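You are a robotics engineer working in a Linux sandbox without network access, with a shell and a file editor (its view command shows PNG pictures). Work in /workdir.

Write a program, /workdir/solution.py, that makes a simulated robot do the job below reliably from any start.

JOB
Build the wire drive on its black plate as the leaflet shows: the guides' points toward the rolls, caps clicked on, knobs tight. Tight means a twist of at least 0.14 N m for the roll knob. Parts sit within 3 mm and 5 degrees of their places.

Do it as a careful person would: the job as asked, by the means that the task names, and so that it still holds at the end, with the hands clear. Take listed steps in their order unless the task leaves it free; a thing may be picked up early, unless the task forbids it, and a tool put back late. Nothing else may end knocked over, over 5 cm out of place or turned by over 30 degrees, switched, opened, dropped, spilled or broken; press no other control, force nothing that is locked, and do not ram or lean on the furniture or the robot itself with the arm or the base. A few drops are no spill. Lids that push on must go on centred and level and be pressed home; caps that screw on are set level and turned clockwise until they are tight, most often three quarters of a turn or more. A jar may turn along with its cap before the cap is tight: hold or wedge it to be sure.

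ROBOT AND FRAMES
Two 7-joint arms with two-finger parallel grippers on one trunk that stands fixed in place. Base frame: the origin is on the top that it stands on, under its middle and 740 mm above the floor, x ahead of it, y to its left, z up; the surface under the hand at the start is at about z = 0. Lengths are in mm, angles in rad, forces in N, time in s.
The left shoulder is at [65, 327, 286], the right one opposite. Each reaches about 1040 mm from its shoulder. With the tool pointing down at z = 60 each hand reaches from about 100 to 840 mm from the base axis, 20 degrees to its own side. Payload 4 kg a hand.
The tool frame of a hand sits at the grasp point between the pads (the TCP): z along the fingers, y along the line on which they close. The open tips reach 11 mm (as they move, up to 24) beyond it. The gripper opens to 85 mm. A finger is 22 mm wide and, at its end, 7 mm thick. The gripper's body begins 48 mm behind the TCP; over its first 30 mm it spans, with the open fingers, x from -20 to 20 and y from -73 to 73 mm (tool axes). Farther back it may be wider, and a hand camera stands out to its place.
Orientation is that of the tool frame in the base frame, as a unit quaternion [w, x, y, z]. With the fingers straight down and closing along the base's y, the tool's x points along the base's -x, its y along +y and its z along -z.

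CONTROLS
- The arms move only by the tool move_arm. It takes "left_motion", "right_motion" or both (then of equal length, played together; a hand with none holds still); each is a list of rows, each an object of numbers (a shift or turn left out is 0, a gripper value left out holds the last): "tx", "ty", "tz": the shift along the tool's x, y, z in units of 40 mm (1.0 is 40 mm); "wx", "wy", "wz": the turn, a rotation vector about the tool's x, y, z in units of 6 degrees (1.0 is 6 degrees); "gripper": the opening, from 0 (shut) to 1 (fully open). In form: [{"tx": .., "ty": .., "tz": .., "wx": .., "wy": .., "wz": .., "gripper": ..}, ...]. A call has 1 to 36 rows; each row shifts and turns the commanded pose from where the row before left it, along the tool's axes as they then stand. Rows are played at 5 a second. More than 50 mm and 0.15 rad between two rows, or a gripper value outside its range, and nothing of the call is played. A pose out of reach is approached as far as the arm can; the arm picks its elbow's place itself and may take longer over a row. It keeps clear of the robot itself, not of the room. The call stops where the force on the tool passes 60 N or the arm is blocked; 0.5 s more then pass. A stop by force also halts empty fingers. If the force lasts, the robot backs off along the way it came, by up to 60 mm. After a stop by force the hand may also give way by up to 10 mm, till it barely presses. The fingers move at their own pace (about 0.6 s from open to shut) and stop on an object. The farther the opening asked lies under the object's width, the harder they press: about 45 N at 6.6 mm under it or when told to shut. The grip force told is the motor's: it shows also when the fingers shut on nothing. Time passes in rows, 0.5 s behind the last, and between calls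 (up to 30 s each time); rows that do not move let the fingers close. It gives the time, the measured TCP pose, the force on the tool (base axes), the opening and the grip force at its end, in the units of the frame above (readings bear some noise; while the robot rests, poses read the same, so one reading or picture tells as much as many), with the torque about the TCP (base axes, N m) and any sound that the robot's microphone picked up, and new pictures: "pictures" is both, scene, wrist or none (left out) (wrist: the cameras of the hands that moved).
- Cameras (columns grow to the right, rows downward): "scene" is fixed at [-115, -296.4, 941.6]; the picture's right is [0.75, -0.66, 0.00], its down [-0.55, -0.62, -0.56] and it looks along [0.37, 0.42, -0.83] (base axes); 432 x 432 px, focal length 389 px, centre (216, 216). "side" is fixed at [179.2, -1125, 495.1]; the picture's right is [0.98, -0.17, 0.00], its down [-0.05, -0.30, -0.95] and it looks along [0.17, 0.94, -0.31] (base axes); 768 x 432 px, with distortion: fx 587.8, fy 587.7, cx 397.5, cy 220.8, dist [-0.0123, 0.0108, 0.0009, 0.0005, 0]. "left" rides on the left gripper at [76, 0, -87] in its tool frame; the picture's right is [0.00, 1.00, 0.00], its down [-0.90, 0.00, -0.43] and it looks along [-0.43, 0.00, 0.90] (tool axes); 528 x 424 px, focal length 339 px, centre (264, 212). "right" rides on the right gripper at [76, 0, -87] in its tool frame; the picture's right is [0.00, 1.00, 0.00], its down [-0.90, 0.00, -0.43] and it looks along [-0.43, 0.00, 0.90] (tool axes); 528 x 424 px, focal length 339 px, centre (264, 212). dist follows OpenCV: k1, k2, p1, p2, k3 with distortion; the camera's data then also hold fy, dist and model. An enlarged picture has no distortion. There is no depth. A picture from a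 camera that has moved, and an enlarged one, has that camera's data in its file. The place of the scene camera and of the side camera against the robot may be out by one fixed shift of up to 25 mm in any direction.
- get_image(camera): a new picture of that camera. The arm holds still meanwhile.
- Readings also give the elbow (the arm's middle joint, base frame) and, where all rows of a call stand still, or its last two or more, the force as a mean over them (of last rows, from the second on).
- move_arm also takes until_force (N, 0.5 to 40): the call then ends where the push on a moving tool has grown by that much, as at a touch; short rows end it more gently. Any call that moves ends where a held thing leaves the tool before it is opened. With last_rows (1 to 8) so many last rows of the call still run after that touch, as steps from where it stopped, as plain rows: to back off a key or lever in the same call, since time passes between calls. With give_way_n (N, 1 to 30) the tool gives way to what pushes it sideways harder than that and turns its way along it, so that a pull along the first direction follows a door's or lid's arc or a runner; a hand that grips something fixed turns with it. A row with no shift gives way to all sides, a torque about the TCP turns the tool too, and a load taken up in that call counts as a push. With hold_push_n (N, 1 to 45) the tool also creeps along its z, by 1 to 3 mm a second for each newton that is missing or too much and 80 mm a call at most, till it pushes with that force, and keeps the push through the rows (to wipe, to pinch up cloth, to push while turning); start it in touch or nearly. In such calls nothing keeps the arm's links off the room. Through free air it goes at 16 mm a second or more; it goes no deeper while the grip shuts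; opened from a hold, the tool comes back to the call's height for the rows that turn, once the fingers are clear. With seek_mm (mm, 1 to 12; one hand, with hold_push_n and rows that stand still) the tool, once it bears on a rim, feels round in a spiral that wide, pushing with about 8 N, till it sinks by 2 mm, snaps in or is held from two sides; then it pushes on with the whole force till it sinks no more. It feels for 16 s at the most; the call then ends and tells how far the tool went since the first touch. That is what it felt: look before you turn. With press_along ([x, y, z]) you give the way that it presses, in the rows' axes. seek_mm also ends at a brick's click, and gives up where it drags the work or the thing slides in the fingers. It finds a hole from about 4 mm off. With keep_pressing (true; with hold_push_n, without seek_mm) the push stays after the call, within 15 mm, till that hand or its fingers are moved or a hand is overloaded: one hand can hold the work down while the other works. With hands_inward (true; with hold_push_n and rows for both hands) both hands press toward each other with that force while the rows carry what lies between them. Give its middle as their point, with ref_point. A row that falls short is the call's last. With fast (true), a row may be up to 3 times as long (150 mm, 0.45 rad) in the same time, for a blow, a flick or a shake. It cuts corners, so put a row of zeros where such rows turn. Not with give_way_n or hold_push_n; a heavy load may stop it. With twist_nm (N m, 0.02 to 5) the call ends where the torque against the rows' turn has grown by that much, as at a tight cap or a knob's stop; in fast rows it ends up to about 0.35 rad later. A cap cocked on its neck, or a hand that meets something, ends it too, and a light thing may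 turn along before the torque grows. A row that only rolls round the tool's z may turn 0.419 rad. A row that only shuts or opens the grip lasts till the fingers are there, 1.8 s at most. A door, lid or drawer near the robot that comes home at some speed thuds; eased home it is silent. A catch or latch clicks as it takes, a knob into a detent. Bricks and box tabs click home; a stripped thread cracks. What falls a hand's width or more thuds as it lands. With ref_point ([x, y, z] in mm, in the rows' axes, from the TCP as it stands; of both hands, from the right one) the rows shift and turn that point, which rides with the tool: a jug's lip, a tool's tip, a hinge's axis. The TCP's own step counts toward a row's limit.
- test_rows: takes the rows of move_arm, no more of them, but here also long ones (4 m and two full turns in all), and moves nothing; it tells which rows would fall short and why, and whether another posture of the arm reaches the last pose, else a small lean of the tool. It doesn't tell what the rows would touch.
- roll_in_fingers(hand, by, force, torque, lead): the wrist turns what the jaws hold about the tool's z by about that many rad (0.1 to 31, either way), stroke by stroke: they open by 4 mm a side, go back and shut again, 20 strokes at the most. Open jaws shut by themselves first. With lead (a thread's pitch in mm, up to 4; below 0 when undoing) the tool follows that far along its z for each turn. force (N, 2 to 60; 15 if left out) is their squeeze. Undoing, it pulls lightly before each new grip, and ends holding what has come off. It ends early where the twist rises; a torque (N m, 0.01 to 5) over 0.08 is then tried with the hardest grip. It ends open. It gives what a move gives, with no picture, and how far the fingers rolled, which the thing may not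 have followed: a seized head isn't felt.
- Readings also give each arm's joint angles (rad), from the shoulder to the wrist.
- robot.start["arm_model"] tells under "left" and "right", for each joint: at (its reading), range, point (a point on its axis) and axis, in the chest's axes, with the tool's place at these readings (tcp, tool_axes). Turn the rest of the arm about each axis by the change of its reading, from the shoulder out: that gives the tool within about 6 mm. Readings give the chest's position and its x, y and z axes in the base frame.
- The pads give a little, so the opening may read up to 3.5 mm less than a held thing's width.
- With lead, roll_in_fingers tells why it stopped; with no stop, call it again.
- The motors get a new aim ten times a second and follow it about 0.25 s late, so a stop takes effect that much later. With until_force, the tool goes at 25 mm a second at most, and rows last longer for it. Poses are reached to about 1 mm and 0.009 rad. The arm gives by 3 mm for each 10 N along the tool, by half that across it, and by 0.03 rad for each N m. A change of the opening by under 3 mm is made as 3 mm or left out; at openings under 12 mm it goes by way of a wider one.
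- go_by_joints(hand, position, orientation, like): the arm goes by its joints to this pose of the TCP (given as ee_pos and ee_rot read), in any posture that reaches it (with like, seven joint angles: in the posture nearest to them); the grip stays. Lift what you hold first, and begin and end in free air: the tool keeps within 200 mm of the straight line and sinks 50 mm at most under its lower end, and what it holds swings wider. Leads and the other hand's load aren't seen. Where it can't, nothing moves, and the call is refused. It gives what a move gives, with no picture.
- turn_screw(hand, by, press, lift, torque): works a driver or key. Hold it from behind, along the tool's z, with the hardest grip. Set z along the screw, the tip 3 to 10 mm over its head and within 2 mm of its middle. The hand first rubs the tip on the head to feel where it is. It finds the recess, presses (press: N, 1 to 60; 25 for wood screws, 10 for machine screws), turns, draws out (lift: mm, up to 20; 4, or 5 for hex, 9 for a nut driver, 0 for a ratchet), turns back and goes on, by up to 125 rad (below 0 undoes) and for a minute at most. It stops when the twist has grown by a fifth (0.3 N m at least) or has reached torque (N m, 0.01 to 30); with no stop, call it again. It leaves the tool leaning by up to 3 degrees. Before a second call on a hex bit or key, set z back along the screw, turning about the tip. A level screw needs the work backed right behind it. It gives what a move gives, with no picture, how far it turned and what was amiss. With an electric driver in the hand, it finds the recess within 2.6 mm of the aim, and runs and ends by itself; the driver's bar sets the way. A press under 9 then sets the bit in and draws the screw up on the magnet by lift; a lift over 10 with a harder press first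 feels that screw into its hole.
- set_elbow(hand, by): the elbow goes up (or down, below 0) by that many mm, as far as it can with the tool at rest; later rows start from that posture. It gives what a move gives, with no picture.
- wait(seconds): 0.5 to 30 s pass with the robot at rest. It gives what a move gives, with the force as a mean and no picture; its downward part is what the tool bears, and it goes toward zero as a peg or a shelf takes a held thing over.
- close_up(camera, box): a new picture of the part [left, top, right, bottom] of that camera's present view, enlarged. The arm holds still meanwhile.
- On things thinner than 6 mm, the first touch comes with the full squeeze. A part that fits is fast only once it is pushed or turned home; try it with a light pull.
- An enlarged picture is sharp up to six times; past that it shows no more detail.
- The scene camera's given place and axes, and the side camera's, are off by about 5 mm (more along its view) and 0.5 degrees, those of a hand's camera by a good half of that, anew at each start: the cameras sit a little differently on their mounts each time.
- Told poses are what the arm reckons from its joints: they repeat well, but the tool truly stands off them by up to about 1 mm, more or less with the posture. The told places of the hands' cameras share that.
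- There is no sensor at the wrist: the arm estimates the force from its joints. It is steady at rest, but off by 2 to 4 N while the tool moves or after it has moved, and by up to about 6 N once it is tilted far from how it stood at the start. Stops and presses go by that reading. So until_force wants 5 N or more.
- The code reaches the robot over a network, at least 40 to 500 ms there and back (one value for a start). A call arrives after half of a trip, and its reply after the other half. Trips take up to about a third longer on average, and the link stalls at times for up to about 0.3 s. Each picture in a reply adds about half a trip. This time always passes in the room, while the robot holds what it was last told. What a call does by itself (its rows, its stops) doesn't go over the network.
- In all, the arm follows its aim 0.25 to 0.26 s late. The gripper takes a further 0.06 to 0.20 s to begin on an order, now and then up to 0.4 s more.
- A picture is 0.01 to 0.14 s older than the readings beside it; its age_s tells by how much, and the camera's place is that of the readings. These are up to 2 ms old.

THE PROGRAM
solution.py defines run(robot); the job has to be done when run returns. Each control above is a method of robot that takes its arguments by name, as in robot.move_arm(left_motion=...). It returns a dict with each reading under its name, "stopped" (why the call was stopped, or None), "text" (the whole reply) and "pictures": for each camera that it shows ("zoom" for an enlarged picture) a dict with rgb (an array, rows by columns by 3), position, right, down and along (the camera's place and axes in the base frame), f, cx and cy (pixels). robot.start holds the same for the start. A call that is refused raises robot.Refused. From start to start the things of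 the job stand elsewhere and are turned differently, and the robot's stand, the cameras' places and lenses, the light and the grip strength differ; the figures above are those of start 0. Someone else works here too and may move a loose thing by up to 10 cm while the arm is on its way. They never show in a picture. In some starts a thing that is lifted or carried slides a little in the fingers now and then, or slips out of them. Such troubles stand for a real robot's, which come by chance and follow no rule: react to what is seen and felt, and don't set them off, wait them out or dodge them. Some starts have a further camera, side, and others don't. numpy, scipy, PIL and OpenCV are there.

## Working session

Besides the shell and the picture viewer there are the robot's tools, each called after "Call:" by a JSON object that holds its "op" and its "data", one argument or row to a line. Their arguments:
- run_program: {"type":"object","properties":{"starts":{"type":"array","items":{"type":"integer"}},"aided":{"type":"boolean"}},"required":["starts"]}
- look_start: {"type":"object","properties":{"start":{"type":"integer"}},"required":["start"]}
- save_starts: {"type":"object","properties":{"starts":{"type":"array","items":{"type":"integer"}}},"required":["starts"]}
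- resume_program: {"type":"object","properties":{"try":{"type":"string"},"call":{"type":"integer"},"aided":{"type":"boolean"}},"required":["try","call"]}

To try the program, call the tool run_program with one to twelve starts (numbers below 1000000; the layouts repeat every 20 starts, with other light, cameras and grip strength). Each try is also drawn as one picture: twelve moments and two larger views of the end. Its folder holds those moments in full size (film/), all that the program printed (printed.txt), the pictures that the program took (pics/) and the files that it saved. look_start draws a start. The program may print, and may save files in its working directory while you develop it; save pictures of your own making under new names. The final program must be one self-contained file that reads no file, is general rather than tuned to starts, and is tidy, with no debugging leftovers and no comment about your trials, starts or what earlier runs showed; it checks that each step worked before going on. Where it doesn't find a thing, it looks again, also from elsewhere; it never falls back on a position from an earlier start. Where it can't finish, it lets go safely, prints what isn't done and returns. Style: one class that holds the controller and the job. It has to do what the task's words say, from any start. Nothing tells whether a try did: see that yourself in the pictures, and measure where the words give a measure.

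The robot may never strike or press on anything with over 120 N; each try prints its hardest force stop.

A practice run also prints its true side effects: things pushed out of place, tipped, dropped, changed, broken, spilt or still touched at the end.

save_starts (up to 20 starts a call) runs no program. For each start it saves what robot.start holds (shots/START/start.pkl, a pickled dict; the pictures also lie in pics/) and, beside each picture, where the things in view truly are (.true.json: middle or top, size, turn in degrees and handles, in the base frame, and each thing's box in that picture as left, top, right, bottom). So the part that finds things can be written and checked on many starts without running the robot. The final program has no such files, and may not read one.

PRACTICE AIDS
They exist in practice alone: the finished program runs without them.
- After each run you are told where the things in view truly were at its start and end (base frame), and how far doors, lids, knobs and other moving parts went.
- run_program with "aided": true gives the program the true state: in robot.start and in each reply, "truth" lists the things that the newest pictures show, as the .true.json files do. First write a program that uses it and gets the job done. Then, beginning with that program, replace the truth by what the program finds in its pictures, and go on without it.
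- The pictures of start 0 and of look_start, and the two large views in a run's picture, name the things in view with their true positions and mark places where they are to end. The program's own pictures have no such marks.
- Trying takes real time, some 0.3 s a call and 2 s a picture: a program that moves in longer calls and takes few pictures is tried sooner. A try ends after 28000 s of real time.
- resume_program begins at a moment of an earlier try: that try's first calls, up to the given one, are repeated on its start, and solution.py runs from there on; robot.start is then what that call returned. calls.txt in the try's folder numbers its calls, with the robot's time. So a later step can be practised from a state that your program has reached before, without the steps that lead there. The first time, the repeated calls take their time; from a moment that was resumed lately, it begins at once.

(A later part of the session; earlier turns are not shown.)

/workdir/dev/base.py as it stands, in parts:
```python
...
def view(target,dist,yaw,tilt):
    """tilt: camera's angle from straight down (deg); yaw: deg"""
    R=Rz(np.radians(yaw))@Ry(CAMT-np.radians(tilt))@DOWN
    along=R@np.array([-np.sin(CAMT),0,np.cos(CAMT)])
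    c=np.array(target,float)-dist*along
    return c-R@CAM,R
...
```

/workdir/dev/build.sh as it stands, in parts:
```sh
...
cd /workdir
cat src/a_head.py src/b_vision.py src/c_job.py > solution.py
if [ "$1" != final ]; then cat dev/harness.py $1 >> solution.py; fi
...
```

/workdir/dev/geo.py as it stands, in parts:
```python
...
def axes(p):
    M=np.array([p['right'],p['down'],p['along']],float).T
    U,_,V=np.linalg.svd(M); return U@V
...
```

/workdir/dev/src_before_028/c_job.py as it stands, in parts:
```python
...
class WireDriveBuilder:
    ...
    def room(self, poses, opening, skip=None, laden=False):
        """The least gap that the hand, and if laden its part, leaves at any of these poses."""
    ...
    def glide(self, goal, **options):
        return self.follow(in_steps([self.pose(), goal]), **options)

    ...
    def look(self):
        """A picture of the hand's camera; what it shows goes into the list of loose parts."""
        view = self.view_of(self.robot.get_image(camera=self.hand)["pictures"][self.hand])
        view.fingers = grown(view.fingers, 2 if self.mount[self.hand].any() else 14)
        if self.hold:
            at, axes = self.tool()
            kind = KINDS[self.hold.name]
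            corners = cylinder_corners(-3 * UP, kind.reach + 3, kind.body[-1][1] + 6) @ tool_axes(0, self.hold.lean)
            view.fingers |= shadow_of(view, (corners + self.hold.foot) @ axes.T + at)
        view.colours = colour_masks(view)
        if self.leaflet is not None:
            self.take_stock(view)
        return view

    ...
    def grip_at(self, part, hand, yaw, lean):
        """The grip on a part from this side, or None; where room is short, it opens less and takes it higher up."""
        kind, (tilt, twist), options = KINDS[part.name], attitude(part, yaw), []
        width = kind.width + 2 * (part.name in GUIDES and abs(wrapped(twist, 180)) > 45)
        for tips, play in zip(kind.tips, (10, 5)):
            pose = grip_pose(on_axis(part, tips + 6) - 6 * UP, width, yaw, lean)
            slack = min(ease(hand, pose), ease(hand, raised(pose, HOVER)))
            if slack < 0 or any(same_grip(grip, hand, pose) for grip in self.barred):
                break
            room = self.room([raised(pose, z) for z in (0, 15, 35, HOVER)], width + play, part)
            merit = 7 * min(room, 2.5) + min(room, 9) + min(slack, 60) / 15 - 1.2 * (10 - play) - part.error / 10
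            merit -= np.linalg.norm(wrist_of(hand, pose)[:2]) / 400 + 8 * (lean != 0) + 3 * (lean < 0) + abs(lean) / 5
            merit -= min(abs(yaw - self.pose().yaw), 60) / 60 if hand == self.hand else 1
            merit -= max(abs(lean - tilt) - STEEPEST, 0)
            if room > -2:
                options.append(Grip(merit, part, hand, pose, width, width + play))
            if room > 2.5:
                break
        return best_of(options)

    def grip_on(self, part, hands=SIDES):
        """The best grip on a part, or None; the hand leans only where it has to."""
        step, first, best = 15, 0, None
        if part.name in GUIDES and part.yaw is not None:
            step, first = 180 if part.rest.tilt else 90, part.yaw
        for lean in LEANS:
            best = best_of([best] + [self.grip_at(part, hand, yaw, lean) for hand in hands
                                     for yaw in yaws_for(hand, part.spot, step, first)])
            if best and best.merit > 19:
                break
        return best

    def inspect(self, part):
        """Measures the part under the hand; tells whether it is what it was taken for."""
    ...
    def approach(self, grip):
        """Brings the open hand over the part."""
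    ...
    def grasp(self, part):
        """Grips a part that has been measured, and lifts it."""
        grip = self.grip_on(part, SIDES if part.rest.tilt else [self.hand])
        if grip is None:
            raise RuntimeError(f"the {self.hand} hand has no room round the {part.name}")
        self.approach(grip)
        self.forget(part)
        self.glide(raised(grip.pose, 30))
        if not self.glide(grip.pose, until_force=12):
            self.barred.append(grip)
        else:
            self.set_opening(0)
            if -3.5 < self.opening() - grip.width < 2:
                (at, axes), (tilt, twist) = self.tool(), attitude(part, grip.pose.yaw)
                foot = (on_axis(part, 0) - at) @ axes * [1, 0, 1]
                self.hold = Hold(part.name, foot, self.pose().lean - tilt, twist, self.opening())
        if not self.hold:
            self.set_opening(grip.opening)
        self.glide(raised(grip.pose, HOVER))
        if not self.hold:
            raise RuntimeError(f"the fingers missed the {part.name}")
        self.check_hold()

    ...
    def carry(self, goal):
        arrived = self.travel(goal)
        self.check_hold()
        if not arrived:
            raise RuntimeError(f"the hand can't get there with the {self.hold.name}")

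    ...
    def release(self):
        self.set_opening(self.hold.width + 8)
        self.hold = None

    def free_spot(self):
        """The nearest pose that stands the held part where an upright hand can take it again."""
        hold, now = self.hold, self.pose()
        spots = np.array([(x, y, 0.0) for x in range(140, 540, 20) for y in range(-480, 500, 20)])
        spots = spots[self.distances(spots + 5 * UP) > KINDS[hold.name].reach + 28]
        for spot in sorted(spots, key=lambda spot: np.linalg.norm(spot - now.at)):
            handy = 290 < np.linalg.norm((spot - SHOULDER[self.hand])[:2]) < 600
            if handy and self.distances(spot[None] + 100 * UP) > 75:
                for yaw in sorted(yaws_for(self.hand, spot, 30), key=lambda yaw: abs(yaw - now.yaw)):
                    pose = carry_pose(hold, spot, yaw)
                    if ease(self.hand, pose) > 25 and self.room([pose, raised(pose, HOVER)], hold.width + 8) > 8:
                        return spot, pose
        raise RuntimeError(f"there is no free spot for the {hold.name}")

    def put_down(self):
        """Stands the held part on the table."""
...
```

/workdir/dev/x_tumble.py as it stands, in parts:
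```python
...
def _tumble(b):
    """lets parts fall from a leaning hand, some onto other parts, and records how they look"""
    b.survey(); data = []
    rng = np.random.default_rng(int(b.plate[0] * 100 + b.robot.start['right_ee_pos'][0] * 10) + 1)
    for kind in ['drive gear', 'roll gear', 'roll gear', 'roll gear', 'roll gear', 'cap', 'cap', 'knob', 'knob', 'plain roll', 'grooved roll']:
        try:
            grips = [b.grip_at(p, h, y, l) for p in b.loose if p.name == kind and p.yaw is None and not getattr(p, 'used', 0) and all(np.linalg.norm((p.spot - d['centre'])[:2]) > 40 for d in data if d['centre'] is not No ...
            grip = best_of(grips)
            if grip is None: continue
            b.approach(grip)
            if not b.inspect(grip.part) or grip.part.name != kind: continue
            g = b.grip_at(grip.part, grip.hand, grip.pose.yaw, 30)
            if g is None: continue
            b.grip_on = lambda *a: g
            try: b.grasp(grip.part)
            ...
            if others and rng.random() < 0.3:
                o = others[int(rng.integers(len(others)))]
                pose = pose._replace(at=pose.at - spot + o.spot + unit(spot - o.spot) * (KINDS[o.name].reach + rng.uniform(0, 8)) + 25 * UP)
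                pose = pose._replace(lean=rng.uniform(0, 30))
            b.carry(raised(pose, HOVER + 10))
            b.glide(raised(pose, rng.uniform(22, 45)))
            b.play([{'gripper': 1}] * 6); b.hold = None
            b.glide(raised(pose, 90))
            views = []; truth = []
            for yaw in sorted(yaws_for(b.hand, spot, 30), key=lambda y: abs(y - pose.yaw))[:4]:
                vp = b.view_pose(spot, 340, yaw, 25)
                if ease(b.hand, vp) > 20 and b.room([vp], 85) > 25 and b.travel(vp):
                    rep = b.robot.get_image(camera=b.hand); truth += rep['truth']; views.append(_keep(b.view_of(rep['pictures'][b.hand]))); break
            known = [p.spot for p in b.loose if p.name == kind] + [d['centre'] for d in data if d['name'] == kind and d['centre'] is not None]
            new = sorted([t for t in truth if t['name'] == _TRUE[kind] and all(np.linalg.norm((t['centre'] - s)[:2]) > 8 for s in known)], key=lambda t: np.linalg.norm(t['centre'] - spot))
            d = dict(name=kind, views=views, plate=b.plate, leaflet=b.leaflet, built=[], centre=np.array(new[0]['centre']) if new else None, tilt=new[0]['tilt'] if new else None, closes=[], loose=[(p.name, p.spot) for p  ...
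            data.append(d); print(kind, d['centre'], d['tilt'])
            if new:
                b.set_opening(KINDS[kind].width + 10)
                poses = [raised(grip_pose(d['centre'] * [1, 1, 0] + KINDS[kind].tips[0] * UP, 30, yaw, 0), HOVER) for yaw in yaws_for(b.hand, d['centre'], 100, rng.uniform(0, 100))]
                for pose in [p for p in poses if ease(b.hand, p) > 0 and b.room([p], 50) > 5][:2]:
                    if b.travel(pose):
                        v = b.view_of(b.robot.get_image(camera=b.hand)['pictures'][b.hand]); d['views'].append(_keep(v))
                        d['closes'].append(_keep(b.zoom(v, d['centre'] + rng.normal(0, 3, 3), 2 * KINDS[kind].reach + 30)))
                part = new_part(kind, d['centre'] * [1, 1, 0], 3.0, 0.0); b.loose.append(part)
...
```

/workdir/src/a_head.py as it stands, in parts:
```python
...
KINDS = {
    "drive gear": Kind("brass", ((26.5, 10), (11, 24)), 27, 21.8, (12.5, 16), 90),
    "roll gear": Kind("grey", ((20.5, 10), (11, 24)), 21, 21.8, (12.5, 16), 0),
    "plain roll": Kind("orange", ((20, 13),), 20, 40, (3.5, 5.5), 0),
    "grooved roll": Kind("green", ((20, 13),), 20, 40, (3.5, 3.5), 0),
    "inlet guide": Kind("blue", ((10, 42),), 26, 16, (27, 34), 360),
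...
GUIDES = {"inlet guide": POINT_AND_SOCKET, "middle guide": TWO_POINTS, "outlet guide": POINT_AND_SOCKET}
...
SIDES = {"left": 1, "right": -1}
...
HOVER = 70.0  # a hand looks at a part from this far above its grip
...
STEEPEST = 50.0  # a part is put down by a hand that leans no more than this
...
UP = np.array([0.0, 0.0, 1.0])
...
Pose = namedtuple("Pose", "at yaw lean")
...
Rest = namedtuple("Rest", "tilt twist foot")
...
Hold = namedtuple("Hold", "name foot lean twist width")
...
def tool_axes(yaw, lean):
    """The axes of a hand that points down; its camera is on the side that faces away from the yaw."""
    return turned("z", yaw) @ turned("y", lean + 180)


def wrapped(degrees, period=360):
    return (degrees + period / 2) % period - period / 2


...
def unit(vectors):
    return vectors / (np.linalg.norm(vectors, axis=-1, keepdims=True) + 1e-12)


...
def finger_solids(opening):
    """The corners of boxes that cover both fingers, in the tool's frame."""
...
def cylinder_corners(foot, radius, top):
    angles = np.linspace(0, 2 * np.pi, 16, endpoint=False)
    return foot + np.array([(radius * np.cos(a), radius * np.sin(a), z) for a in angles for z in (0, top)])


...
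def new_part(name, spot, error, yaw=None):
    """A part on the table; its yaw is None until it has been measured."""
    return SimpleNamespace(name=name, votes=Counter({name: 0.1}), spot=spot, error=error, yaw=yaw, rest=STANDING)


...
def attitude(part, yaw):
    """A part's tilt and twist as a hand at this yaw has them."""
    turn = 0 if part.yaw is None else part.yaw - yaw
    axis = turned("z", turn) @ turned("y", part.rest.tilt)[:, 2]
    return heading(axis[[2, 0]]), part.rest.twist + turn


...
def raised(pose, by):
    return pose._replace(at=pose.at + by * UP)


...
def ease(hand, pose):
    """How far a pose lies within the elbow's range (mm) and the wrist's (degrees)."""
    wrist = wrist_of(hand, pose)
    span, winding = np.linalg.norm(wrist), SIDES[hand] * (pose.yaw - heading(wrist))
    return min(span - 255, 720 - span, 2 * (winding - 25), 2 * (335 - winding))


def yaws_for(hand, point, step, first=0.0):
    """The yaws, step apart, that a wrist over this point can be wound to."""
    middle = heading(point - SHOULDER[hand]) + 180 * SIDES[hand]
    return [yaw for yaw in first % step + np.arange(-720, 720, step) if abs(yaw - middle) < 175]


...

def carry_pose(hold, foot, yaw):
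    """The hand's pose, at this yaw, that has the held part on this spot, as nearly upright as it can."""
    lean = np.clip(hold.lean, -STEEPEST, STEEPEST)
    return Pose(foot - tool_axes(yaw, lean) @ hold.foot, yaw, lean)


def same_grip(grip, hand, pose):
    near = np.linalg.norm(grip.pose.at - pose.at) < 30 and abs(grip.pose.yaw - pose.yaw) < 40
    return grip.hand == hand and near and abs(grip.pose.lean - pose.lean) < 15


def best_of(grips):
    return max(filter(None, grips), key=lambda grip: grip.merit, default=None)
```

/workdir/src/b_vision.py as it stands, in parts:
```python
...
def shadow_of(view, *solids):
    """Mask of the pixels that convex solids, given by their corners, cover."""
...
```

Call:
{"op": "run_program", "data": {
  "starts": [1,2,3,4,5,6,7,8],
  "aided": true
}}

```text
start 1: the program ran to its end; ended at 465 s after 248 calls; force stops 0; side effects: none; picture: runs/028_start1/film.png
truly, at the start (base frame, mm): drive gear middle [375.0, 172.0, 12.0], turned -26.0 degrees; roll gear middle [156.0, 290.0, 12.0], turned 38.0 degrees; grooved feed roll middle [198.0, -281.0, 7.0], turned -40.0 degrees; roll gear middle [577.0, 263.0, 12.0], turned -74.0 degrees; grooved feed roll middle [460.0, -233.0, 7.0], turned -88.0 degrees; roll gear middle [468.0, 144.0, 12.0], turned -50.0 degrees; plain feed roll middle [510.0, -411.0, 7.0], turned -88.0 degrees; roll gear middle [165.0, -40.0, 12.0], turned -22.0 degrees; plain feed roll middle [394.0, -241.0, 7.0], turned -178.0 degrees; inlet wire guide middle [220.0, 402.0, 21.0], turned 166.0 degrees; middle wire guide middle [376.0, 397.0, 21.0], turned 77.0 degrees; outlet wire guide middle [267.0, 315.0, 21.0], turned 142.0 degrees; roll knob middle [264.0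, 112.0, 14.0], turned 26.0 degrees; roll knob middle [461.0, 71.0, 14.0], turned 100.0 degrees; axle cap middle [303.0, -244.0, 8.0], turned -55.0 degrees; axle cap middle [301.0, -189.0, 8.0], turned -151.0 degrees
truly, at the end (base frame, mm): drive gear middle [375.0, 173.0, 12.0], turned -21.0 degrees; roll gear middle [160.0, 241.0, 12.0], turned -46.0 degrees; grooved feed roll middle [198.0, -281.0, 7.0], turned -40.0 degrees; roll gear middle [577.0, 261.0, 12.0], turned -77.0 degrees; grooved feed roll middle [463.0, -230.0, 7.0], turned -79.0 degrees; roll gear middle [375.0, 175.0, 35.0], turned -15.0 degrees; plain feed roll middle [510.0, -411.0, 7.0], turned -88.0 degrees; roll gear middle [179.0, -55.0, 12.0], turned -78.0 degrees; plain feed roll middle [325.0, -235.0, 7.0], turned 66.0 degrees; inlet wire guide middle [220.0, 402.0, 21.0], turned 166.0 degrees; middle wire guide middle [376.0, 397.0, 21.0], turned 77.0 degrees; outlet wire guide middle [267.0, 315.0, 21.0], turned 142.0 degrees; roll knob middle [259.0, 109.0, 14.0], turned 23.0 degrees; roll knob middle [276.0, 147.0, 13.0], turned 95.0 degrees; axle cap middle [348.0, -185.0, 8.0], turned 70.0 degrees; axle cap middle [274.0, -217.0, 8.0], turned 68.0 degrees
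roll gear [375. 175.  35.] 0
roll gear [179. -55.  12.] 0
roll gear None None
cap [ 348. -185.    8.] 0
knob [276. 147.  13.] 94
plain roll [ 325. -235.    7.] 0
calls 248 t 464.7 cpu 8 troubles []

start 2: the program ran to its end; ended at 399 s after 237 calls; force stops 0; side effects: none; picture: runs/028_start2/film.png
truly, at the start (base frame, mm): drive gear middle [502.0, 17.0, 12.0], turned -125.0 degrees; roll gear middle [166.0, -52.0, 12.0], turned 129.0 degrees; grooved feed roll middle [284.0, -251.0, 7.0], turned -17.0 degrees; roll gear middle [360.0, 258.0, 12.0], turned 102.0 degrees; grooved feed roll middle [204.0, -322.0, 7.0], turned 21.0 degrees; roll gear middle [330.0, 162.0, 12.0], turned -95.0 degrees; plain feed roll middle [514.0, -134.0, 7.0], turned -179.0 degrees; roll gear middle [510.0, 110.0, 12.0], turned 133.0 degrees; plain feed roll middle [515.0, -389.0, 7.0], turned -53.0 degrees; inlet wire guide middle [562.0, 312.0, 21.0], turned -78.0 degrees; middle wire guide middle [430.0, 93.0, 21.0], turned -171.0 degrees; outlet wire guide middle [282.0, -13.0, 21.0], turned -154.0 degrees; roll knob middle [253.0, -74.0, 14.0], turned -142.0 degrees; roll knob middle [268.0, -318.0, 14.0], turned 89.0 degrees; axle cap middle [220.0, -174.0, 8.0], turned -23.0 degrees; axle cap middle [249.0, -388.0, 8.0], turned 108.0 degrees
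truly, at the end (base frame, mm): drive gear middle [500.0, 16.0, 12.0], turned -127.0 degrees; roll gear middle [183.0, -83.0, 12.0], turned 61.0 degrees; grooved feed roll middle [284.0, -251.0, 7.0], turned -17.0 degrees; roll gear middle [304.0, 165.0, 23.0], turned -122.0 degrees; grooved feed roll middle [224.0, -330.0, 7.0], turned 17.0 degrees; roll gear middle [327.0, 175.0, 12.0], turned -100.0 degrees; plain feed roll middle [514.0, -134.0, 7.0], turned -179.0 degrees; roll gear middle [511.0, 53.0, 18.0], turned -113.0 degrees; plain feed roll middle [499.0, -376.0, 7.0], turned -54.0 degrees; inlet wire guide middle [562.0, 312.0, 21.0], turned -78.0 degrees; middle wire guide middle [430.0, 93.0, 21.0], turned -171.0 degrees; outlet wire guide middle [282.0, -13.0, 21.0], turned -154.0 degrees; roll knob middle [279.0, -54.0, 13.0], turned -30.0 degrees; roll knob middle [258.0, -311.0, 14.0], turned 86.0 degrees; axle cap middle [225.0, -181.0, 8.0], turned -21.0 degrees; axle cap middle [285.0, -379.0, 8.0], turned 84.0 degrees
roll gear [183. -83.  12.] 0
roll gear [304. 165.  23.] 56
roll gear [511.  53.  18.] 20
plain roll [ 499. -376.    7.] 0
calls 237 t 398.9 cpu 9 troubles []

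start 3: the program ran to its end; ended at 430 s after 232 calls; force stops 0; side effects: none; picture: runs/028_start3/film.png
truly, at the start (base frame, mm): drive gear middle [282.0, 385.0, 12.0], turned -28.0 degrees; roll gear middle [127.0, 84.0, 12.0], turned -65.0 degrees; grooved feed roll middle [187.0, -85.0, 7.0], turned 138.0 degrees; roll gear middle [282.0, 293.0, 12.0], turned 175.0 degrees; grooved feed roll middle [305.0, -238.0, 7.0], turned -121.0 degrees; roll gear middle [400.0, 398.0, 12.0], turned 40.0 degrees; plain feed roll middle [396.0, -207.0, 7.0], turned 164.0 degrees; roll gear middle [289.0, 528.0, 12.0], turned 120.0 degrees; plain feed roll middle [292.0, -72.0, 7.0], turned -167.0 degrees; inlet wire guide middle [168.0, 235.0, 21.0], turned -52.0 degrees; middle wire guide middle [472.0, 511.0, 21.0], turned 92.0 degrees; outlet wire guide middle [571.0, 435.0, 21.0], turned -35.0 degrees; roll knob middle [545.0, -245.0, 14.0], turned -124.0 degrees; roll knob middle [141.0, -160.0, 14.0], turned 86.0 degrees; axle cap middle [399.0, -43.0, 8.0], turned 24.0 degrees; axle cap middle [302.0, -172.0, 8.0], turned 129.0 degrees
truly, at the end (base frame, mm): drive gear middle [200.0, 144.0, 12.0], turned 100.0 degrees; grooved feed roll middle [183.0, -78.0, 7.0], turned 140.0 degrees; roll gear middle [282.0, 293.0, 12.0], turned 175.0 degrees; grooved feed roll middle [305.0, -238.0, 7.0], turned -121.0 degrees; roll gear middle [400.0, 385.0, 12.0], turned 44.0 degrees; plain feed roll middle [396.0, -208.0, 7.0], turned 165.0 degrees; roll gear middle [284.0, 528.0, 12.0], turned 121.0 degrees; plain feed roll middle [292.0, -72.0, 7.0], turned -167.0 degrees; inlet wire guide middle [168.0, 235.0, 21.0], turned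 -52.0 degrees; middle wire guide middle [472.0, 511.0, 21.0], turned 92.0 degrees; outlet wire guide middle [571.0, 435.0, 21.0], turned -35.0 degrees; roll knob middle [560.0, -286.0, 14.0], turned -38.0 degrees; roll knob middle [191.0, -204.0, 14.0], turned 104.0 degrees; axle cap middle [382.0, -43.0, 8.0], turned 20.0 degrees; axle cap middle [303.0, -170.0, 8.0], turned 131.0 degrees; axle cap middle [423.0, -264.0, 8.0], turned 0.0 degrees
drive gear [200. 144.  12.] 0
roll gear [400. 385.  12.] 0
knob [ 560. -286.   14.] 180
calls 232 t 430.1 cpu 8 troubles []

start 4: the program ran to its end; ended at 372 s after 193 calls; force stops 0; side effects: none; picture: runs/028_start4/film.png
truly, at the start (base frame, mm): drive gear middle [310.0, 277.0, 12.0], turned -169.0 degrees; roll gear middle [257.0, -164.0, 12.0], turned 165.0 degrees; grooved feed roll middle [207.0, -246.0, 7.0], turned -31.0 degrees; roll gear middle [266.0, 109.0, 12.0], turned -73.0 degrees; grooved feed roll middle [409.0, -163.0, 7.0], turned -16.0 degrees; roll gear middle [249.0, 42.0, 12.0], turned 160.0 degrees; plain feed roll middle [514.0, -339.0, 7.0], turned -150.0 degrees; roll gear middle [154.0, 302.0, 12.0], turned 78.0 degrees; plain feed roll middle [392.0, -308.0, 7.0], turned -176.0 degrees; inlet wire guide middle [327.0, 142.0, 21.0], turned 60.0 degrees; middle wire guide middle [392.0, 130.0, 21.0], turned 32.0 degrees; outlet wire guide middle [466.0, 33.0, 21.0], turned 96.0 degrees; roll knob middle [276.0, -241.0, 14.0], turned -45.0 degrees; roll knob middle [494.0, -66.0, 14.0], turned -138.0 degrees; axle cap middle [258.0, -344.0, 8.0], turned -97.0 degrees; axle cap middle [449.0, -249.0, 8.0], turned -158.0 degrees
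truly, at the end (base frame, mm): drive gear middle [313.0, 276.0, 12.0], turned -164.0 degrees; roll gear middle [262.0, -164.0, 12.0], turned 166.0 degrees; grooved feed roll middle [207.0, -246.0, 7.0], turned -31.0 degrees; roll gear middle [213.0, 123.0, 12.0], turned -82.0 degrees; grooved feed roll middle [452.0, -164.0, 9.0], turned 4.0 degrees; roll gear middle [243.0, 46.0, 12.0], turned 170.0 degrees; plain feed roll middle [542.0, -307.0, 7.0], turned -161.0 degrees; roll gear middle [154.0, 302.0, 12.0], turned 78.0 degrees; plain feed roll middle [392.0, -308.0, 7.0], turned -176.0 degrees; inlet wire guide middle [327.0, 142.0, 21.0], turned 60.0 degrees; middle wire guide middle [392.0, 130.0, 21.0], turned 32.0 degrees; outlet wire guide middle [466.0, 33.0, 21.0], turned 96.0 degrees; roll knob middle [284.0, -224.0, 13.0], turned -27.0 degrees; roll knob middle [475.0, -139.0, 14.0], turned -128.0 degrees; axle cap middle [276.0, -382.0, 8.0], turned -103.0 degrees; axle cap middle [482.0, -237.0, 8.0], turned -7.0 degrees
calls 193 t 371.6 cpu 9 troubles []

start 5: the program ran to its end; ended at 336 s after 205 calls; force stops 0; side effects: none; picture: runs/028_start5/film.png
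truly, at the start (base frame, mm): drive gear middle [110.0, 174.0, 12.0], turned -155.0 degrees; roll gear middle [357.0, 376.0, 12.0], turned 36.0 degrees; grooved feed roll middle [192.0, -128.0, 7.0], turned 19.0 degrees; roll gear middle [360.0, 293.0, 12.0], turned 94.0 degrees; grooved feed roll middle [455.0, -99.0, 7.0], turned -49.0 degrees; roll gear middle [123.0, -38.0, 12.0], turned -91.0 degrees; plain feed roll middle [186.0, 85.0, 7.0], turned -43.0 degrees; roll gear middle [227.0, 401.0, 12.0], turned -161.0 degrees; plain feed roll middle [460.0, -311.0, 7.0], turned 34.0 degrees; inlet wire guide middle [187.0, 18.0, 21.0], turned 167.0 degrees; middle wire guide middle [572.0, 350.0, 21.0], turned 132.0 degrees; outlet wire guide middle [428.0, 250.0, 21.0], turned 82.0 degrees; roll knob middle [254.0, -272.0, 14.0], turned 94.0 degrees; roll knob middle [432.0, 95.0, 14.0], turned -106.0 degrees; axle cap middle [290.0, -175.0, 8.0], turned -57.0 degrees; axle cap middle [434.0, -193.0, 8.0], turned 18.0 degrees
truly, at the end (base frame, mm): drive gear middle [108.0, 174.0, 12.0], turned -158.0 degrees; roll gear middle [361.0, 378.0, 12.0], turned 41.0 degrees; grooved feed roll middle [216.0, -169.0, 7.0], turned 39.0 degrees; roll gear middle [363.0, 295.0, 12.0], turned 97.0 degrees; grooved feed roll middle [455.0, -99.0, 7.0], turned -49.0 degrees; roll gear middle [123.0, -38.0, 12.0], turned -91.0 degrees; plain feed roll middle [204.0, 45.0, 7.0], turned -47.0 degrees; roll gear middle [222.0, 399.0, 12.0], turned -165.0 degrees; plain feed roll middle [460.0, -311.0, 7.0], turned 34.0 degrees; inlet wire guide middle [187.0, 18.0, 21.0], turned 167.0 degrees; middle wire guide middle [572.0, 350.0, 21.0], turned 132.0 degrees; outlet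 wire guide middle [428.0, 250.0, 21.0], turned 82.0 degrees; roll knob middle [231.0, -288.0, 13.0], turned 101.0 degrees; roll knob middle [377.0, 170.0, 13.0], turned -119.0 degrees; axle cap middle [275.0, -192.0, 8.0], turned 38.0 degrees; axle cap middle [434.0, -196.0, 8.0], turned 17.0 degrees
knob [377. 170.  13.] 94
knob [ 231. -288.   13.] 94
calls 205 t 336.4 cpu 9 troubles []

start 6: the program ran to its end; ended at 310 s after 203 calls; force stops 0; side effects: none; picture: runs/028_start6/film.png
truly, at the start (base frame, mm): drive gear middle [287.0, 296.0, 12.0], turned 134.0 degrees; roll gear middle [142.0, 373.0, 12.0], turned 104.0 degrees; grooved feed roll middle [294.0, -361.0, 7.0], turned -108.0 degrees; roll gear middle [110.0, 58.0, 12.0], turned 19.0 degrees; grooved feed roll middle [182.0, -135.0, 7.0], turned -106.0 degrees; roll gear middle [259.0, 402.0, 12.0], turned 52.0 degrees; plain feed roll middle [136.0, -39.0, 7.0], turned 94.0 degrees; roll gear middle [410.0, 197.0, 12.0], turned -98.0 degrees; plain feed roll middle [223.0, 34.0, 7.0], turned 82.0 degrees; inlet wire guide middle [487.0, 337.0, 21.0], turned 79.0 degrees; middle wire guide middle [319.0, 187.0, 21.0], turned -52.0 degrees; outlet wire guide middle [516.0, 425.0, 21.0], turned -48.0 degrees; roll knob middle [436.0, 137.0, 14.0], turned 50.0 degrees; roll knob middle [363.0, -160.0, 14.0], turned 110.0 degrees; axle cap middle [224.0, -254.0, 8.0], turned -100.0 degrees; axle cap middle [374.0, -239.0, 8.0], turned -97.0 degrees
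truly, at the end (base frame, mm): drive gear middle [285.0, 294.0, 12.0], turned 146.0 degrees; roll gear middle [144.0, 374.0, 12.0], turned 106.0 degrees; grooved feed roll middle [294.0, -361.0, 7.0], turned -108.0 degrees; roll gear middle [108.0, -8.0, 12.0], turned 8.0 degrees; grooved feed roll middle [164.0, -122.0, 7.0], turned -113.0 degrees; roll gear middle [244.0, 234.0, 12.0], turned -16.0 degrees; plain feed roll middle [139.0, -38.0, 7.0], turned 95.0 degrees; roll gear middle [144.0, 151.0, 12.0], turned -132.0 degrees; plain feed roll middle [223.0, 34.0, 7.0], turned 82.0 degrees; inlet wire guide middle [487.0, 337.0, 21.0], turned 79.0 degrees; middle wire guide middle [319.0, 187.0, 21.0], turned -52.0 degrees; outlet wire guide middle [516.0, 425.0, 21.0], turned -48.0 degrees; roll knob middle [431.0, 138.0, 14.0], turned 38.0 degrees; roll knob middle [343.0, -146.0, 14.0], turned 100.0 degrees; axle cap middle [224.0, -254.0, 8.0], turned -100.0 degrees; axle cap middle [377.0, -249.0, 8.0], turned -82.0 degrees
roll gear [244. 234.  12.] 0
roll gear [144. 151.  12.] 0
calls 203 t 310.4 cpu 9 troubles []

start 7: the program ran to its end; ended at 366 s after 210 calls; force stops 0; side effects: none; picture: runs/028_start7/film.png
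truly, at the start (base frame, mm): drive gear middle [303.0, 230.0, 12.0], turned -67.0 degrees; roll gear middle [218.0, 206.0, 12.0], turned -78.0 degrees; grooved feed roll middle [373.0, -114.0, 7.0], turned 24.0 degrees; roll gear middle [424.0, 345.0, 12.0], turned 19.0 degrees; grooved feed roll middle [283.0, -93.0, 7.0], turned 156.0 degrees; roll gear middle [190.0, 422.0, 12.0], turned 141.0 degrees; plain feed roll middle [114.0, 38.0, 7.0], turned 1.0 degrees; roll gear middle [248.0, 334.0, 12.0], turned 133.0 degrees; plain feed roll middle [385.0, -283.0, 7.0], turned 98.0 degrees; inlet wire guide middle [141.0, 155.0, 21.0], turned -71.0 degrees; middle wire guide middle [183.0, 348.0, 21.0], turned -90.0 degrees; outlet wire guide middle [408.0, 72.0, 21.0], turned 74.0 degrees; roll knob middle [169.0, -135.0, 14.0], turned 50.0 degrees; roll knob middle [88.0, -56.0, 14.0], turned -128.0 degrees; axle cap middle [284.0, -158.0, 8.0], turned -168.0 degrees; axle cap middle [346.0, -402.0, 8.0], turned 55.0 degrees
truly, at the end (base frame, mm): drive gear middle [316.0, 220.0, 12.0], turned -71.0 degrees; roll gear middle [238.0, 175.0, 16.0], turned 148.0 degrees; grooved feed roll middle [374.0, -115.0, 7.0], turned 26.0 degrees; roll gear middle [420.0, 344.0, 12.0], turned 8.0 degrees; grooved feed roll middle [283.0, -93.0, 7.0], turned 156.0 degrees; roll gear middle [240.0, 476.0, 12.0], turned 148.0 degrees; plain feed roll middle [114.0, 38.0, 7.0], turned 1.0 degrees; roll gear middle [248.0, 334.0, 12.0], turned 133.0 degrees; plain feed roll middle [382.0, -282.0, 7.0], turned 105.0 degrees; inlet wire guide middle [141.0, 155.0, 21.0], turned -71.0 degrees; middle wire guide middle [183.0, 348.0, 21.0], turned -90.0 degrees; outlet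 wire guide middle [408.0, 72.0, 21.0], turned 74.0 degrees; roll knob middle [168.0, -134.0, 14.0], turned 37.0 degrees; roll knob middle [318.0, -84.0, 14.0], turned 71.0 degrees; axle cap middle [371.0, -162.0, 8.0], turned -169.0 degrees; axle cap middle [346.0, -402.0, 8.0], turned 55.0 degrees
cap [ 371. -162.    8.] 0
knob [318. -84.  14.] 0
calls 210 t 365.4 cpu 8 troubles []

start 8: the program ran to its end; ended at 392 s after 216 calls; force stops 0; side effects: none; picture: runs/028_start8/film.png
truly, at the start (base frame, mm): drive gear middle [552.0, 403.0, 12.0], turned 139.0 degrees; roll gear middle [450.0, 232.0, 12.0], turned -105.0 degrees; grooved feed roll middle [261.0, -25.0, 7.0], turned 98.0 degrees; roll gear middle [224.0, 128.0, 12.0], turned -45.0 degrees; grooved feed roll middle [473.0, -294.0, 7.0], turned -89.0 degrees; roll gear middle [322.0, 483.0, 12.0], turned 19.0 degrees; plain feed roll middle [481.0, -182.0, 7.0], turned 75.0 degrees; roll gear middle [624.0, 519.0, 12.0], turned 58.0 degrees; plain feed roll middle [185.0, -87.0, 7.0], turned 81.0 degrees; inlet wire guide middle [325.0, 311.0, 21.0], turned -22.0 degrees; middle wire guide middle [306.0, 252.0, 21.0], turned -100.0 degrees; outlet wire guide middle [160.0, 391.0, 21.0], turned -48.0 degrees; roll knob middle [485.0, 140.0, 14.0], turned -131.0 degrees; roll knob middle [426.0, -357.0, 14.0], turned 151.0 degrees; axle cap middle [346.0, -348.0, 8.0], turned -8.0 degrees; axle cap middle [513.0, 41.0, 8.0], turned 34.0 degrees
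truly, at the end (base frame, mm): drive gear middle [553.0, 409.0, 12.0], turned 136.0 degrees; roll gear middle [376.0, 236.0, 12.0], turned -120.0 degrees; grooved feed roll middle [261.0, -25.0, 7.0], turned 98.0 degrees; roll gear middle [227.0, 126.0, 12.0], turned -44.0 degrees; grooved feed roll middle [377.0, -103.0, 7.0], turned -43.0 degrees; roll gear middle [277.0, 449.0, 12.0], turned -114.0 degrees; plain feed roll middle [481.0, -182.0, 7.0], turned 75.0 degrees; roll gear middle [512.0, 476.0, 12.0], turned 86.0 degrees; plain feed roll middle [182.0, -48.0, 7.0], turned 112.0 degrees; inlet wire guide middle [325.0, 311.0, 21.0], turned -22.0 degrees; middle wire guide middle [306.0, 252.0, 21.0], turned -100.0 degrees; outlet wire guide middle [160.0, 391.0, 21.0], turned -48.0 degrees; roll knob middle [483.0, 141.0, 14.0], turned -141.0 degrees; roll knob middle [431.0, -347.0, 14.0], turned 152.0 degrees; axle cap middle [344.0, -346.0, 8.0], turned -9.0 degrees; axle cap middle [513.0, 41.0, 8.0], turned 34.0 degrees
roll gear [512. 476.  12.] 0
plain roll [182. -48.   7.] 0
calls 215 t 392.1 cpu 9 troubles []
```

```bash
cd /workdir; grep -h "sabotage failed" runs/028_*/log.txt | cut -c14- | sort | uniq -c; python3 - <<'EOF'
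p='src/a_head.py'; s=open(p).read()
old=s[s.index('def carry_pose(hold, foot, yaw):'):s.index('def same_grip(')]
new='''def held_corners(hold, margin=0.0):
    """The corners of a cylinder round the held part, in the tool's frame."""
    kind = KINDS[hold.name]
    corners = cylinder_corners(-margin * UP, kind.reach + margin, kind.body[-1][1] + 2 * margin)
    return corners @ tool_axes(0, hold.lean) + hold.foot


def carry_pose(hold, foot, yaw):
    """The hand's pose, at this yaw, that has the held part upright on this spot."""
    return Pose(foot - tool_axes(yaw, hold.lean) @ hold.foot, yaw, hold.lean)


def landing_pose(hold, spot, yaw):
    """The hand's pose that has the held part as nearly upright as it can, and it or a fingertip on the table."""
    lean = np.clip(hold.lean, -STEEPEST, STEEPEST)
    part, *fingers = (corners @ tool_axes(yaw, lean).T for corners in (held_corners(hold), *finger_solids(hold.width)))
    return Pose(spot - [*part.mean(0)[:2], np.vstack([part, *fingers])[:, 2].min()], yaw, lean)


'''
s=s.replace(old,new); open(p,'w').write(s)
p='src/c_job.py'; s=open(p).read()
s=s.replace('''            kind = KINDS[self.hold.name]
            corners = cylinder_corners(-3 * UP, kind.reach + 3, kind.body[-1][1] + 6) @ tool_axes(0, self.hold.lean)
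            view.fingers |= shadow_of(view, (corners + self.hold.foot) @ axes.T + at)
''','''            view.fingers |= shadow_of(view, held_corners(self.hold, 3) @ axes.T + at)
''')
s=s.replace("pose = carry_pose(hold, spot, yaw)","pose = landing_pose(hold, spot, yaw)")
s=s.replace('''        width = kind.width + 2 * (part.name in GUIDES and abs(wrapped(twist, 180)) > 45)
        for tips, play in zip(kind.tips, (10, 5)):
''','''        width, heights = kind.width + 2 * (part.name in GUIDES and abs(wrapped(twist, 180)) > 45), kind.tips
        if part.rest.tilt and part.name not in GUIDES:
            radius, top = max(kind.body, key=lambda cylinder: cylinder[0] ** 2 * cylinder[1])
            width, heights = 2 * radius, [top / 2 - 6] * 2
        for tips, play in zip(heights, (10, 5)):
''')
s=s.replace("merit -= max(abs(lean - tilt) - STEEPEST, 0)","merit -= max(abs(wrapped(lean - tilt)) - STEEPEST, 0)")
s=s.replace("Hold(part.name, foot, self.pose().lean - tilt, twist","Hold(part.name, foot, wrapped(self.pose().lean - tilt), twist")
s=s.replace('''        if part.name in GUIDES and part.yaw is not None:
            step, first = 180 if part.rest.tilt else 90, part.yaw
''','''        if part.rest.tilt % 180:
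            step, first = 180, part.yaw
        elif part.name in GUIDES and part.yaw is not None:
            step, first = 90, part.yaw
''')
open(p,'w').write(s)

p='dev/x_tumble.py'; s=open(p).read()
a=s.index("            grips = [b.grip_at"); b_=s.index("            views = []; truth = []")
s=s[:a]+'''            fresh = [p for p in b.loose if p.name == kind and p.yaw is None and all(np.linalg.norm((p.spot - d['centre'])[:2]) > 30 for d in data if d['centre'] is not None)]
            grip = best_of(map(b.grip_on, fresh))
            if grip is None: continue
            b.approach(grip)
            if not b.inspect(grip.part) or grip.part.name != kind: continue
            part = grip.part; mode = rng.choice(['rim', 'rim', 'over', 'lean'])
            for turn in range(2 if mode == 'over' and 'roll' not in kind[-4:] else 1):
                if mode == 'lean': b.grasp(part)
                else:
                    if not turn: part.rest = Rest(180.0, 0, np.zeros(3)); real = on_axis
                    sign = 1
                    if not turn:
                        part.rest = Rest(1e-3, 0, np.zeros(3))
                        g = best_of(b.grip_at(part, h, y, l) for h in SIDES for y in yaws_for(h, part.spot, 30) for l in (46, -46))
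                    else:
                        g = best_of(b.grip_at(part, h, y, l)._replace(merit=abs(wrapped(l - attitude(part, y)[0])) * 0 + b.grip_at(part, h, y, l).merit) for h in SIDES for y in yaws_for(h, part.spot, 180, part.yaw) for l in (46, -46) if l * attitude(part, y)[0] < 0 and b.grip_at(part, h, y, l))
                    if g is None: raise RuntimeError('no grip')
                    b.grip_on = lambda *a: g
                    try: b.grasp(part)
                    finally: del b.grip_on
                spot = b.free_spot()[0]
                if mode == 'lean':
                    pose = b.free_spot()[1]
                    others = sorted([p for p in b.loose if p.name not in GUIDES and p.name != 'knob'], key=lambda p: np.linalg.norm(p.spot - spot))
                    o = others[0]; new_spot = o.spot + unit(spot - o.spot) * (KINDS[o.name].body[0][0] + rng.uniform(2, 14))
                    pose = pose._replace(at=pose.at - spot + new_spot + 26 * UP); spot = new_spot
                    b.carry(raised(pose, HOVER)); b.glide(pose)
                else:
                    lean = -44 * np.sign(g.pose.lean)
                    def land(yaw):
                        pts, *fg = (c @ tool_axes(yaw, lean).T for c in (held_corners(b.hold), *finger_solids(b.hold.width)))
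                        return Pose(spot - [*pts.mean(0)[:2], np.vstack([pts, *fg])[:, 2].min()], yaw, lean)
                    poses = [land(y) for y in yaws_for(b.hand, spot, 20)]
                    poses = [p for p in poses if ease(b.hand, p) > 25 and b.room([p, raised(p, HOVER)], b.hold.width + 8) > 8]
                    if not poses: b.put_down(); raise RuntimeError('no landing')
                    pose = min(poses, key=lambda p: abs(p.yaw - b.pose().yaw))
                    b.carry(raised(pose, HOVER)); b.glide(raised(pose, 20)); b.glide(raised(pose, -5), until_force=6)
                tilt = wrapped(pose.lean - b.hold.lean)
                b.release(); b.glide(raised(pose, HOVER))
                if mode == 'over' and not turn:
                    r, h = KINDS[kind].body[0][0], KINDS[kind].body[-1][1]
                    part = new_part(kind, spot, 1.0, pose.yaw + (180 if tilt < 0 else 0)); part.rest = Rest(90.0, 0, np.array([-h / 2, 0, r]))
'''+s[b_:]
s=s.replace("print(kind, d['centre'], d['tilt'])","print(kind, mode, d['tilt'], end='; ')")
open(p,'w').write(s)
EOF
dev/build.sh dev/x_tumble.py
```

```text
      1 abotage failed the fingers missed the knob
      2 abotage failed the fingers missed the roll gear
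      1 abotage failed the grooved roll slipped out of the fingers
      1 abotage failed the hand can't get there with the grooved roll
      2 abotage failed the roll gear slipped out of the fingers
     14 abotage failed there is no free spot for the cap
      7 abotage failed there is no free spot for the drive gear
      6 abotage failed there is no free spot for the grooved roll
     10 abotage failed there is no free spot for the knob
      5 abotage failed there is no free spot for the plain roll
     17 abotage failed there is no free spot for the roll gear
1602 solution.py
```

Call:
{"op": "run_program", "data": {
  "starts": [1,2,3,4],
  "aided": true
}}

```text
start 1: the program ran to its end; ended at 679 s after 316 calls; force stops 0; side effects: none; picture: runs/029_start1/film.png
truly, at the start (base frame, mm): drive gear middle [375.0, 172.0, 12.0], turned -26.0 degrees; roll gear middle [156.0, 290.0, 12.0], turned 38.0 degrees; grooved feed roll middle [198.0, -281.0, 7.0], turned -40.0 degrees; roll gear middle [577.0, 263.0, 12.0], turned -74.0 degrees; grooved feed roll middle [460.0, -233.0, 7.0], turned -88.0 degrees; roll gear middle [468.0, 144.0, 12.0], turned -50.0 degrees; plain feed roll middle [510.0, -411.0, 7.0], turned -88.0 degrees; roll gear middle [165.0, -40.0, 12.0], turned -22.0 degrees; plain feed roll middle [394.0, -241.0, 7.0], turned -178.0 degrees; inlet wire guide middle [220.0, 402.0, 21.0], turned 166.0 degrees; middle wire guide middle [376.0, 397.0, 21.0], turned 77.0 degrees; outlet wire guide middle [267.0, 315.0, 21.0], turned 142.0 degrees; roll knob middle [264.0, 112.0, 14.0], turned 26.0 degrees; roll knob middle [461.0, 71.0, 14.0], turned 100.0 degrees; axle cap middle [303.0, -244.0, 8.0],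 turned -55.0 degrees; axle cap middle [301.0, -189.0, 8.0], turned -151.0 degrees
truly, at the end (base frame, mm): drive gear middle [364.0, 180.0, 12.0], turned -57.0 degrees; roll gear middle [159.0, 239.0, 20.0], turned -90.0 degrees; grooved feed roll middle [198.0, -281.0, 7.0], turned -40.0 degrees; roll gear middle [550.0, 328.0, 12.0], turned -73.0 degrees; grooved feed roll middle [240.0, -222.0, 20.0], turned -90.0 degrees; roll gear middle [468.0, 161.0, 20.0], turned 171.0 degrees; plain feed roll middle [501.0, -421.0, 20.0], turned -11.0 degrees; roll gear middle [177.0, -44.0, 12.0], turned -21.0 degrees; plain feed roll middle [394.0, -241.0, 7.0], turned -178.0 degrees; inlet wire guide middle [220.0, 402.0, 21.0], turned 166.0 degrees; middle wire guide middle [376.0, 397.0, 21.0], turned 77.0 degrees; outlet wire guide middle [267.0, 315.0, 21.0], turned 142.0 degrees; roll knob middle [236.0, 102.0, 13.0], turned -42.0 degrees; roll knob middle [461.0, 71.0, 14.0], turned 100.0 degrees; axle cap middle [303.0, -244.0, 8.0], turned -55.0 degrees; axle cap middle [302.0, -205.0, 14.0], turned -176.0 degrees
drive gear over 180; roll gear rim 90; roll gear rim None; cap rim None; cap lean 90; knob rim 93; plain roll over 90; grooved roll over 90; calls 315 t 678.5 cpu 10 troubles []

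start 2: the program ran to its end; ended at 598 s after 319 calls; force stops 0; side effects: none; picture: runs/029_start2/film.png
truly, at the start (base frame, mm): drive gear middle [502.0, 17.0, 12.0], turned -125.0 degrees; roll gear middle [166.0, -52.0, 12.0], turned 129.0 degrees; grooved feed roll middle [284.0, -251.0, 7.0], turned -17.0 degrees; roll gear middle [360.0, 258.0, 12.0], turned 102.0 degrees; grooved feed roll middle [204.0, -322.0, 7.0], turned 21.0 degrees; roll gear middle [330.0, 162.0, 12.0], turned -95.0 degrees; plain feed roll middle [514.0, -134.0, 7.0], turned -179.0 degrees; roll gear middle [510.0, 110.0, 12.0], turned 133.0 degrees; plain feed roll middle [515.0, -389.0, 7.0], turned -53.0 degrees; inlet wire guide middle [562.0, 312.0, 21.0], turned -78.0 degrees; middle wire guide middle [430.0, 93.0, 21.0], turned -171.0 degrees; outlet wire guide middle [282.0, -13.0, 21.0], turned -154.0 degrees; roll knob middle [253.0, -74.0, 14.0], turned -142.0 degrees; roll knob middle [268.0, -318.0, 14.0], turned 89.0 degrees; axle cap middle [220.0, -174.0, 8.0], turned -23.0 degrees; axle cap middle [249.0, -388.0, 8.0], turned 108.0 degrees
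truly, at the end (base frame, mm): drive gear middle [356.0, 102.0, 12.0], turned -23.0 degrees; roll gear middle [162.0, -40.0, 20.0], turned -11.0 degrees; grooved feed roll middle [234.0, -268.0, 7.0], turned -119.0 degrees; roll gear middle [362.0, 261.0, 12.0], turned 102.0 degrees; grooved feed roll middle [204.0, -322.0, 7.0], turned 21.0 degrees; roll gear middle [341.0, 158.0, 20.0], turned -90.0 degrees; plain feed roll middle [514.0, -134.0, 7.0], turned -179.0 degrees; roll gear middle [501.0, 140.0, 12.0], turned -115.0 degrees; plain feed roll middle [505.0, -381.0, 7.0], turned -72.0 degrees; inlet wire guide middle [562.0, 312.0, 21.0], turned -78.0 degrees; middle wire guide middle [430.0, 93.0, 21.0], turned -171.0 degrees; outlet wire guide middle [282.0, -13.0, 21.0], turned -154.0 degrees; roll knob middle [247.0, -82.0, 13.0], turned -20.0 degrees; roll knob middle [210.0, -243.0, 13.0], turned -132.0 degrees; axle cap middle [199.0, -183.0, 13.0], turned -9.0 degrees; axle cap middle [249.0, -388.0, 8.0], turned 108.0 degrees
drive gear rim 90; roll gear rim 90; roll gear rim 90; roll gear over 180; cap lean 90; plain roll lean 0; calls 318 t 598.0 cpu 9 troubles []

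start 3: the program ran to its end; ended at 660 s after 351 calls; force stops 0; side effects: none; picture: runs/029_start3/film.png
truly, at the start (base frame, mm): drive gear middle [282.0, 385.0, 12.0], turned -28.0 degrees; roll gear middle [127.0, 84.0, 12.0], turned -65.0 degrees; grooved feed roll middle [187.0, -85.0, 7.0], turned 138.0 degrees; roll gear middle [282.0, 293.0, 12.0], turned 175.0 degrees; grooved feed roll middle [305.0, -238.0, 7.0], turned -121.0 degrees; roll gear middle [400.0, 398.0, 12.0], turned 40.0 degrees; plain feed roll middle [396.0, -207.0, 7.0], turned 164.0 degrees; roll gear middle [289.0, 528.0, 12.0], turned 120.0 degrees; plain feed roll middle [292.0, -72.0, 7.0], turned -167.0 degrees; inlet wire guide middle [168.0, 235.0, 21.0], turned -52.0 degrees; middle wire guide middle [472.0, 511.0, 21.0], turned 92.0 degrees; outlet wire guide middle [571.0, 435.0, 21.0], turned -35.0 degrees; roll knob middle [545.0, -245.0, 14.0], turned -124.0 degrees; roll knob middle [141.0, -160.0, 14.0], turned 86.0 degrees; axle cap middle [399.0, -43.0, 8.0], turned 24.0 degrees; axle cap middle [302.0, -172.0, 8.0], turned 129.0 degrees
truly, at the end (base frame, mm): drive gear middle [142.0, 157.0, 26.0], turned -46.0 degrees; grooved feed roll middle [220.0, -82.0, 20.0], turned -90.0 degrees; roll gear middle [180.0, 35.0, 16.0], turned -173.0 degrees; grooved feed roll middle [305.0, -238.0, 7.0], turned -121.0 degrees; roll gear middle [319.0, 327.0, 12.0], turned 53.0 degrees; plain feed roll middle [396.0, -207.0, 7.0], turned 164.0 degrees; roll gear middle [319.0, 480.0, 20.0], turned 70.0 degrees; plain feed roll middle [301.0, -80.0, 20.0], turned 91.0 degrees; inlet wire guide middle [168.0, 235.0, 21.0], turned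 -52.0 degrees; middle wire guide middle [472.0, 511.0, 21.0], turned 92.0 degrees; outlet wire guide middle [571.0, 435.0, 21.0], turned -35.0 degrees; roll knob middle [523.0, -260.0, 13.0], turned 16.0 degrees; roll knob middle [160.0, -155.0, 13.0], turned 90.0 degrees; axle cap middle [401.0, -120.0, 13.0], turned 170.0 degrees; axle cap middle [302.0, -172.0, 8.0], turned 129.0 degrees; axle cap middle [423.0, -264.0, 8.0], turned 0.0 degrees
roll gear lean 0; roll gear lean 18; roll gear rim 90; cap rim 90; knob rim 93; knob rim 93; plain roll rim 90; grooved roll over 90; calls 351 t 659.7 cpu 10 troubles []

start 4: the program ran to its end; ended at 564 s after 279 calls; force stops 0; side effects: none; picture: runs/029_start4/film.png
truly, at the start (base frame, mm): drive gear middle [310.0, 277.0, 12.0], turned -169.0 degrees; roll gear middle [257.0, -164.0, 12.0], turned 165.0 degrees; grooved feed roll middle [207.0, -246.0, 7.0], turned -31.0 degrees; roll gear middle [266.0, 109.0, 12.0], turned -73.0 degrees; grooved feed roll middle [409.0, -163.0, 7.0], turned -16.0 degrees; roll gear middle [249.0, 42.0, 12.0], turned 160.0 degrees; plain feed roll middle [514.0, -339.0, 7.0], turned -150.0 degrees; roll gear middle [154.0, 302.0, 12.0], turned 78.0 degrees; plain feed roll middle [392.0, -308.0, 7.0], turned -176.0 degrees; inlet wire guide middle [327.0, 142.0, 21.0], turned 60.0 degrees; middle wire guide middle [392.0, 130.0, 21.0], turned 32.0 degrees; outlet wire guide middle [466.0, 33.0, 21.0], turned 96.0 degrees; roll knob middle [276.0, -241.0, 14.0], turned -45.0 degrees; roll knob middle [494.0, -66.0, 14.0], turned -138.0 degrees; axle cap middle [258.0, -344.0, 8.0], turned -97.0 degrees; axle cap middle [449.0, -249.0, 8.0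], turned -158.0 degrees
truly, at the end (base frame, mm): drive gear middle [377.0, 267.0, 12.0], turned 96.0 degrees; roll gear middle [243.0, -100.0, 20.0], turned -150.0 degrees; grooved feed roll middle [207.0, -246.0, 7.0], turned -31.0 degrees; roll gear middle [193.0, 241.0, 12.0], turned 153.0 degrees; grooved feed roll middle [439.0, -216.0, 17.0], turned -18.0 degrees; roll gear middle [240.0, 39.0, 20.0], turned 10.0 degrees; plain feed roll middle [514.0, -339.0, 7.0], turned -150.0 degrees; roll gear middle [161.0, 239.0, 12.0], turned -40.0 degrees; plain feed roll middle [400.0, -298.0, 20.0], turned 171.0 degrees; inlet wire guide middle [327.0, 142.0, 21.0], turned 60.0 degrees; middle wire guide middle [392.0, 130.0, 21.0], turned 32.0 degrees; outlet wire guide middle [466.0, 33.0, 21.0], turned 96.0 degrees; roll knob middle [279.0, -220.0, 13.0], turned -98.0 degrees; roll knob middle [494.0, -66.0, 14.0], turned -138.0 degrees; axle cap middle [258.0, -344.0, 8.0], turned -97.0 degrees; axle cap middle [454.0, -225.0, 8.0], turned -127.0 degrees
roll gear rim 90; roll gear lean None; roll gear rim 90; roll gear rim None; cap rim None; cap lean 180; knob rim 93; plain roll rim 90; grooved roll lean 36; calls 279 t 563.9 cpu 10 troubles []
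```

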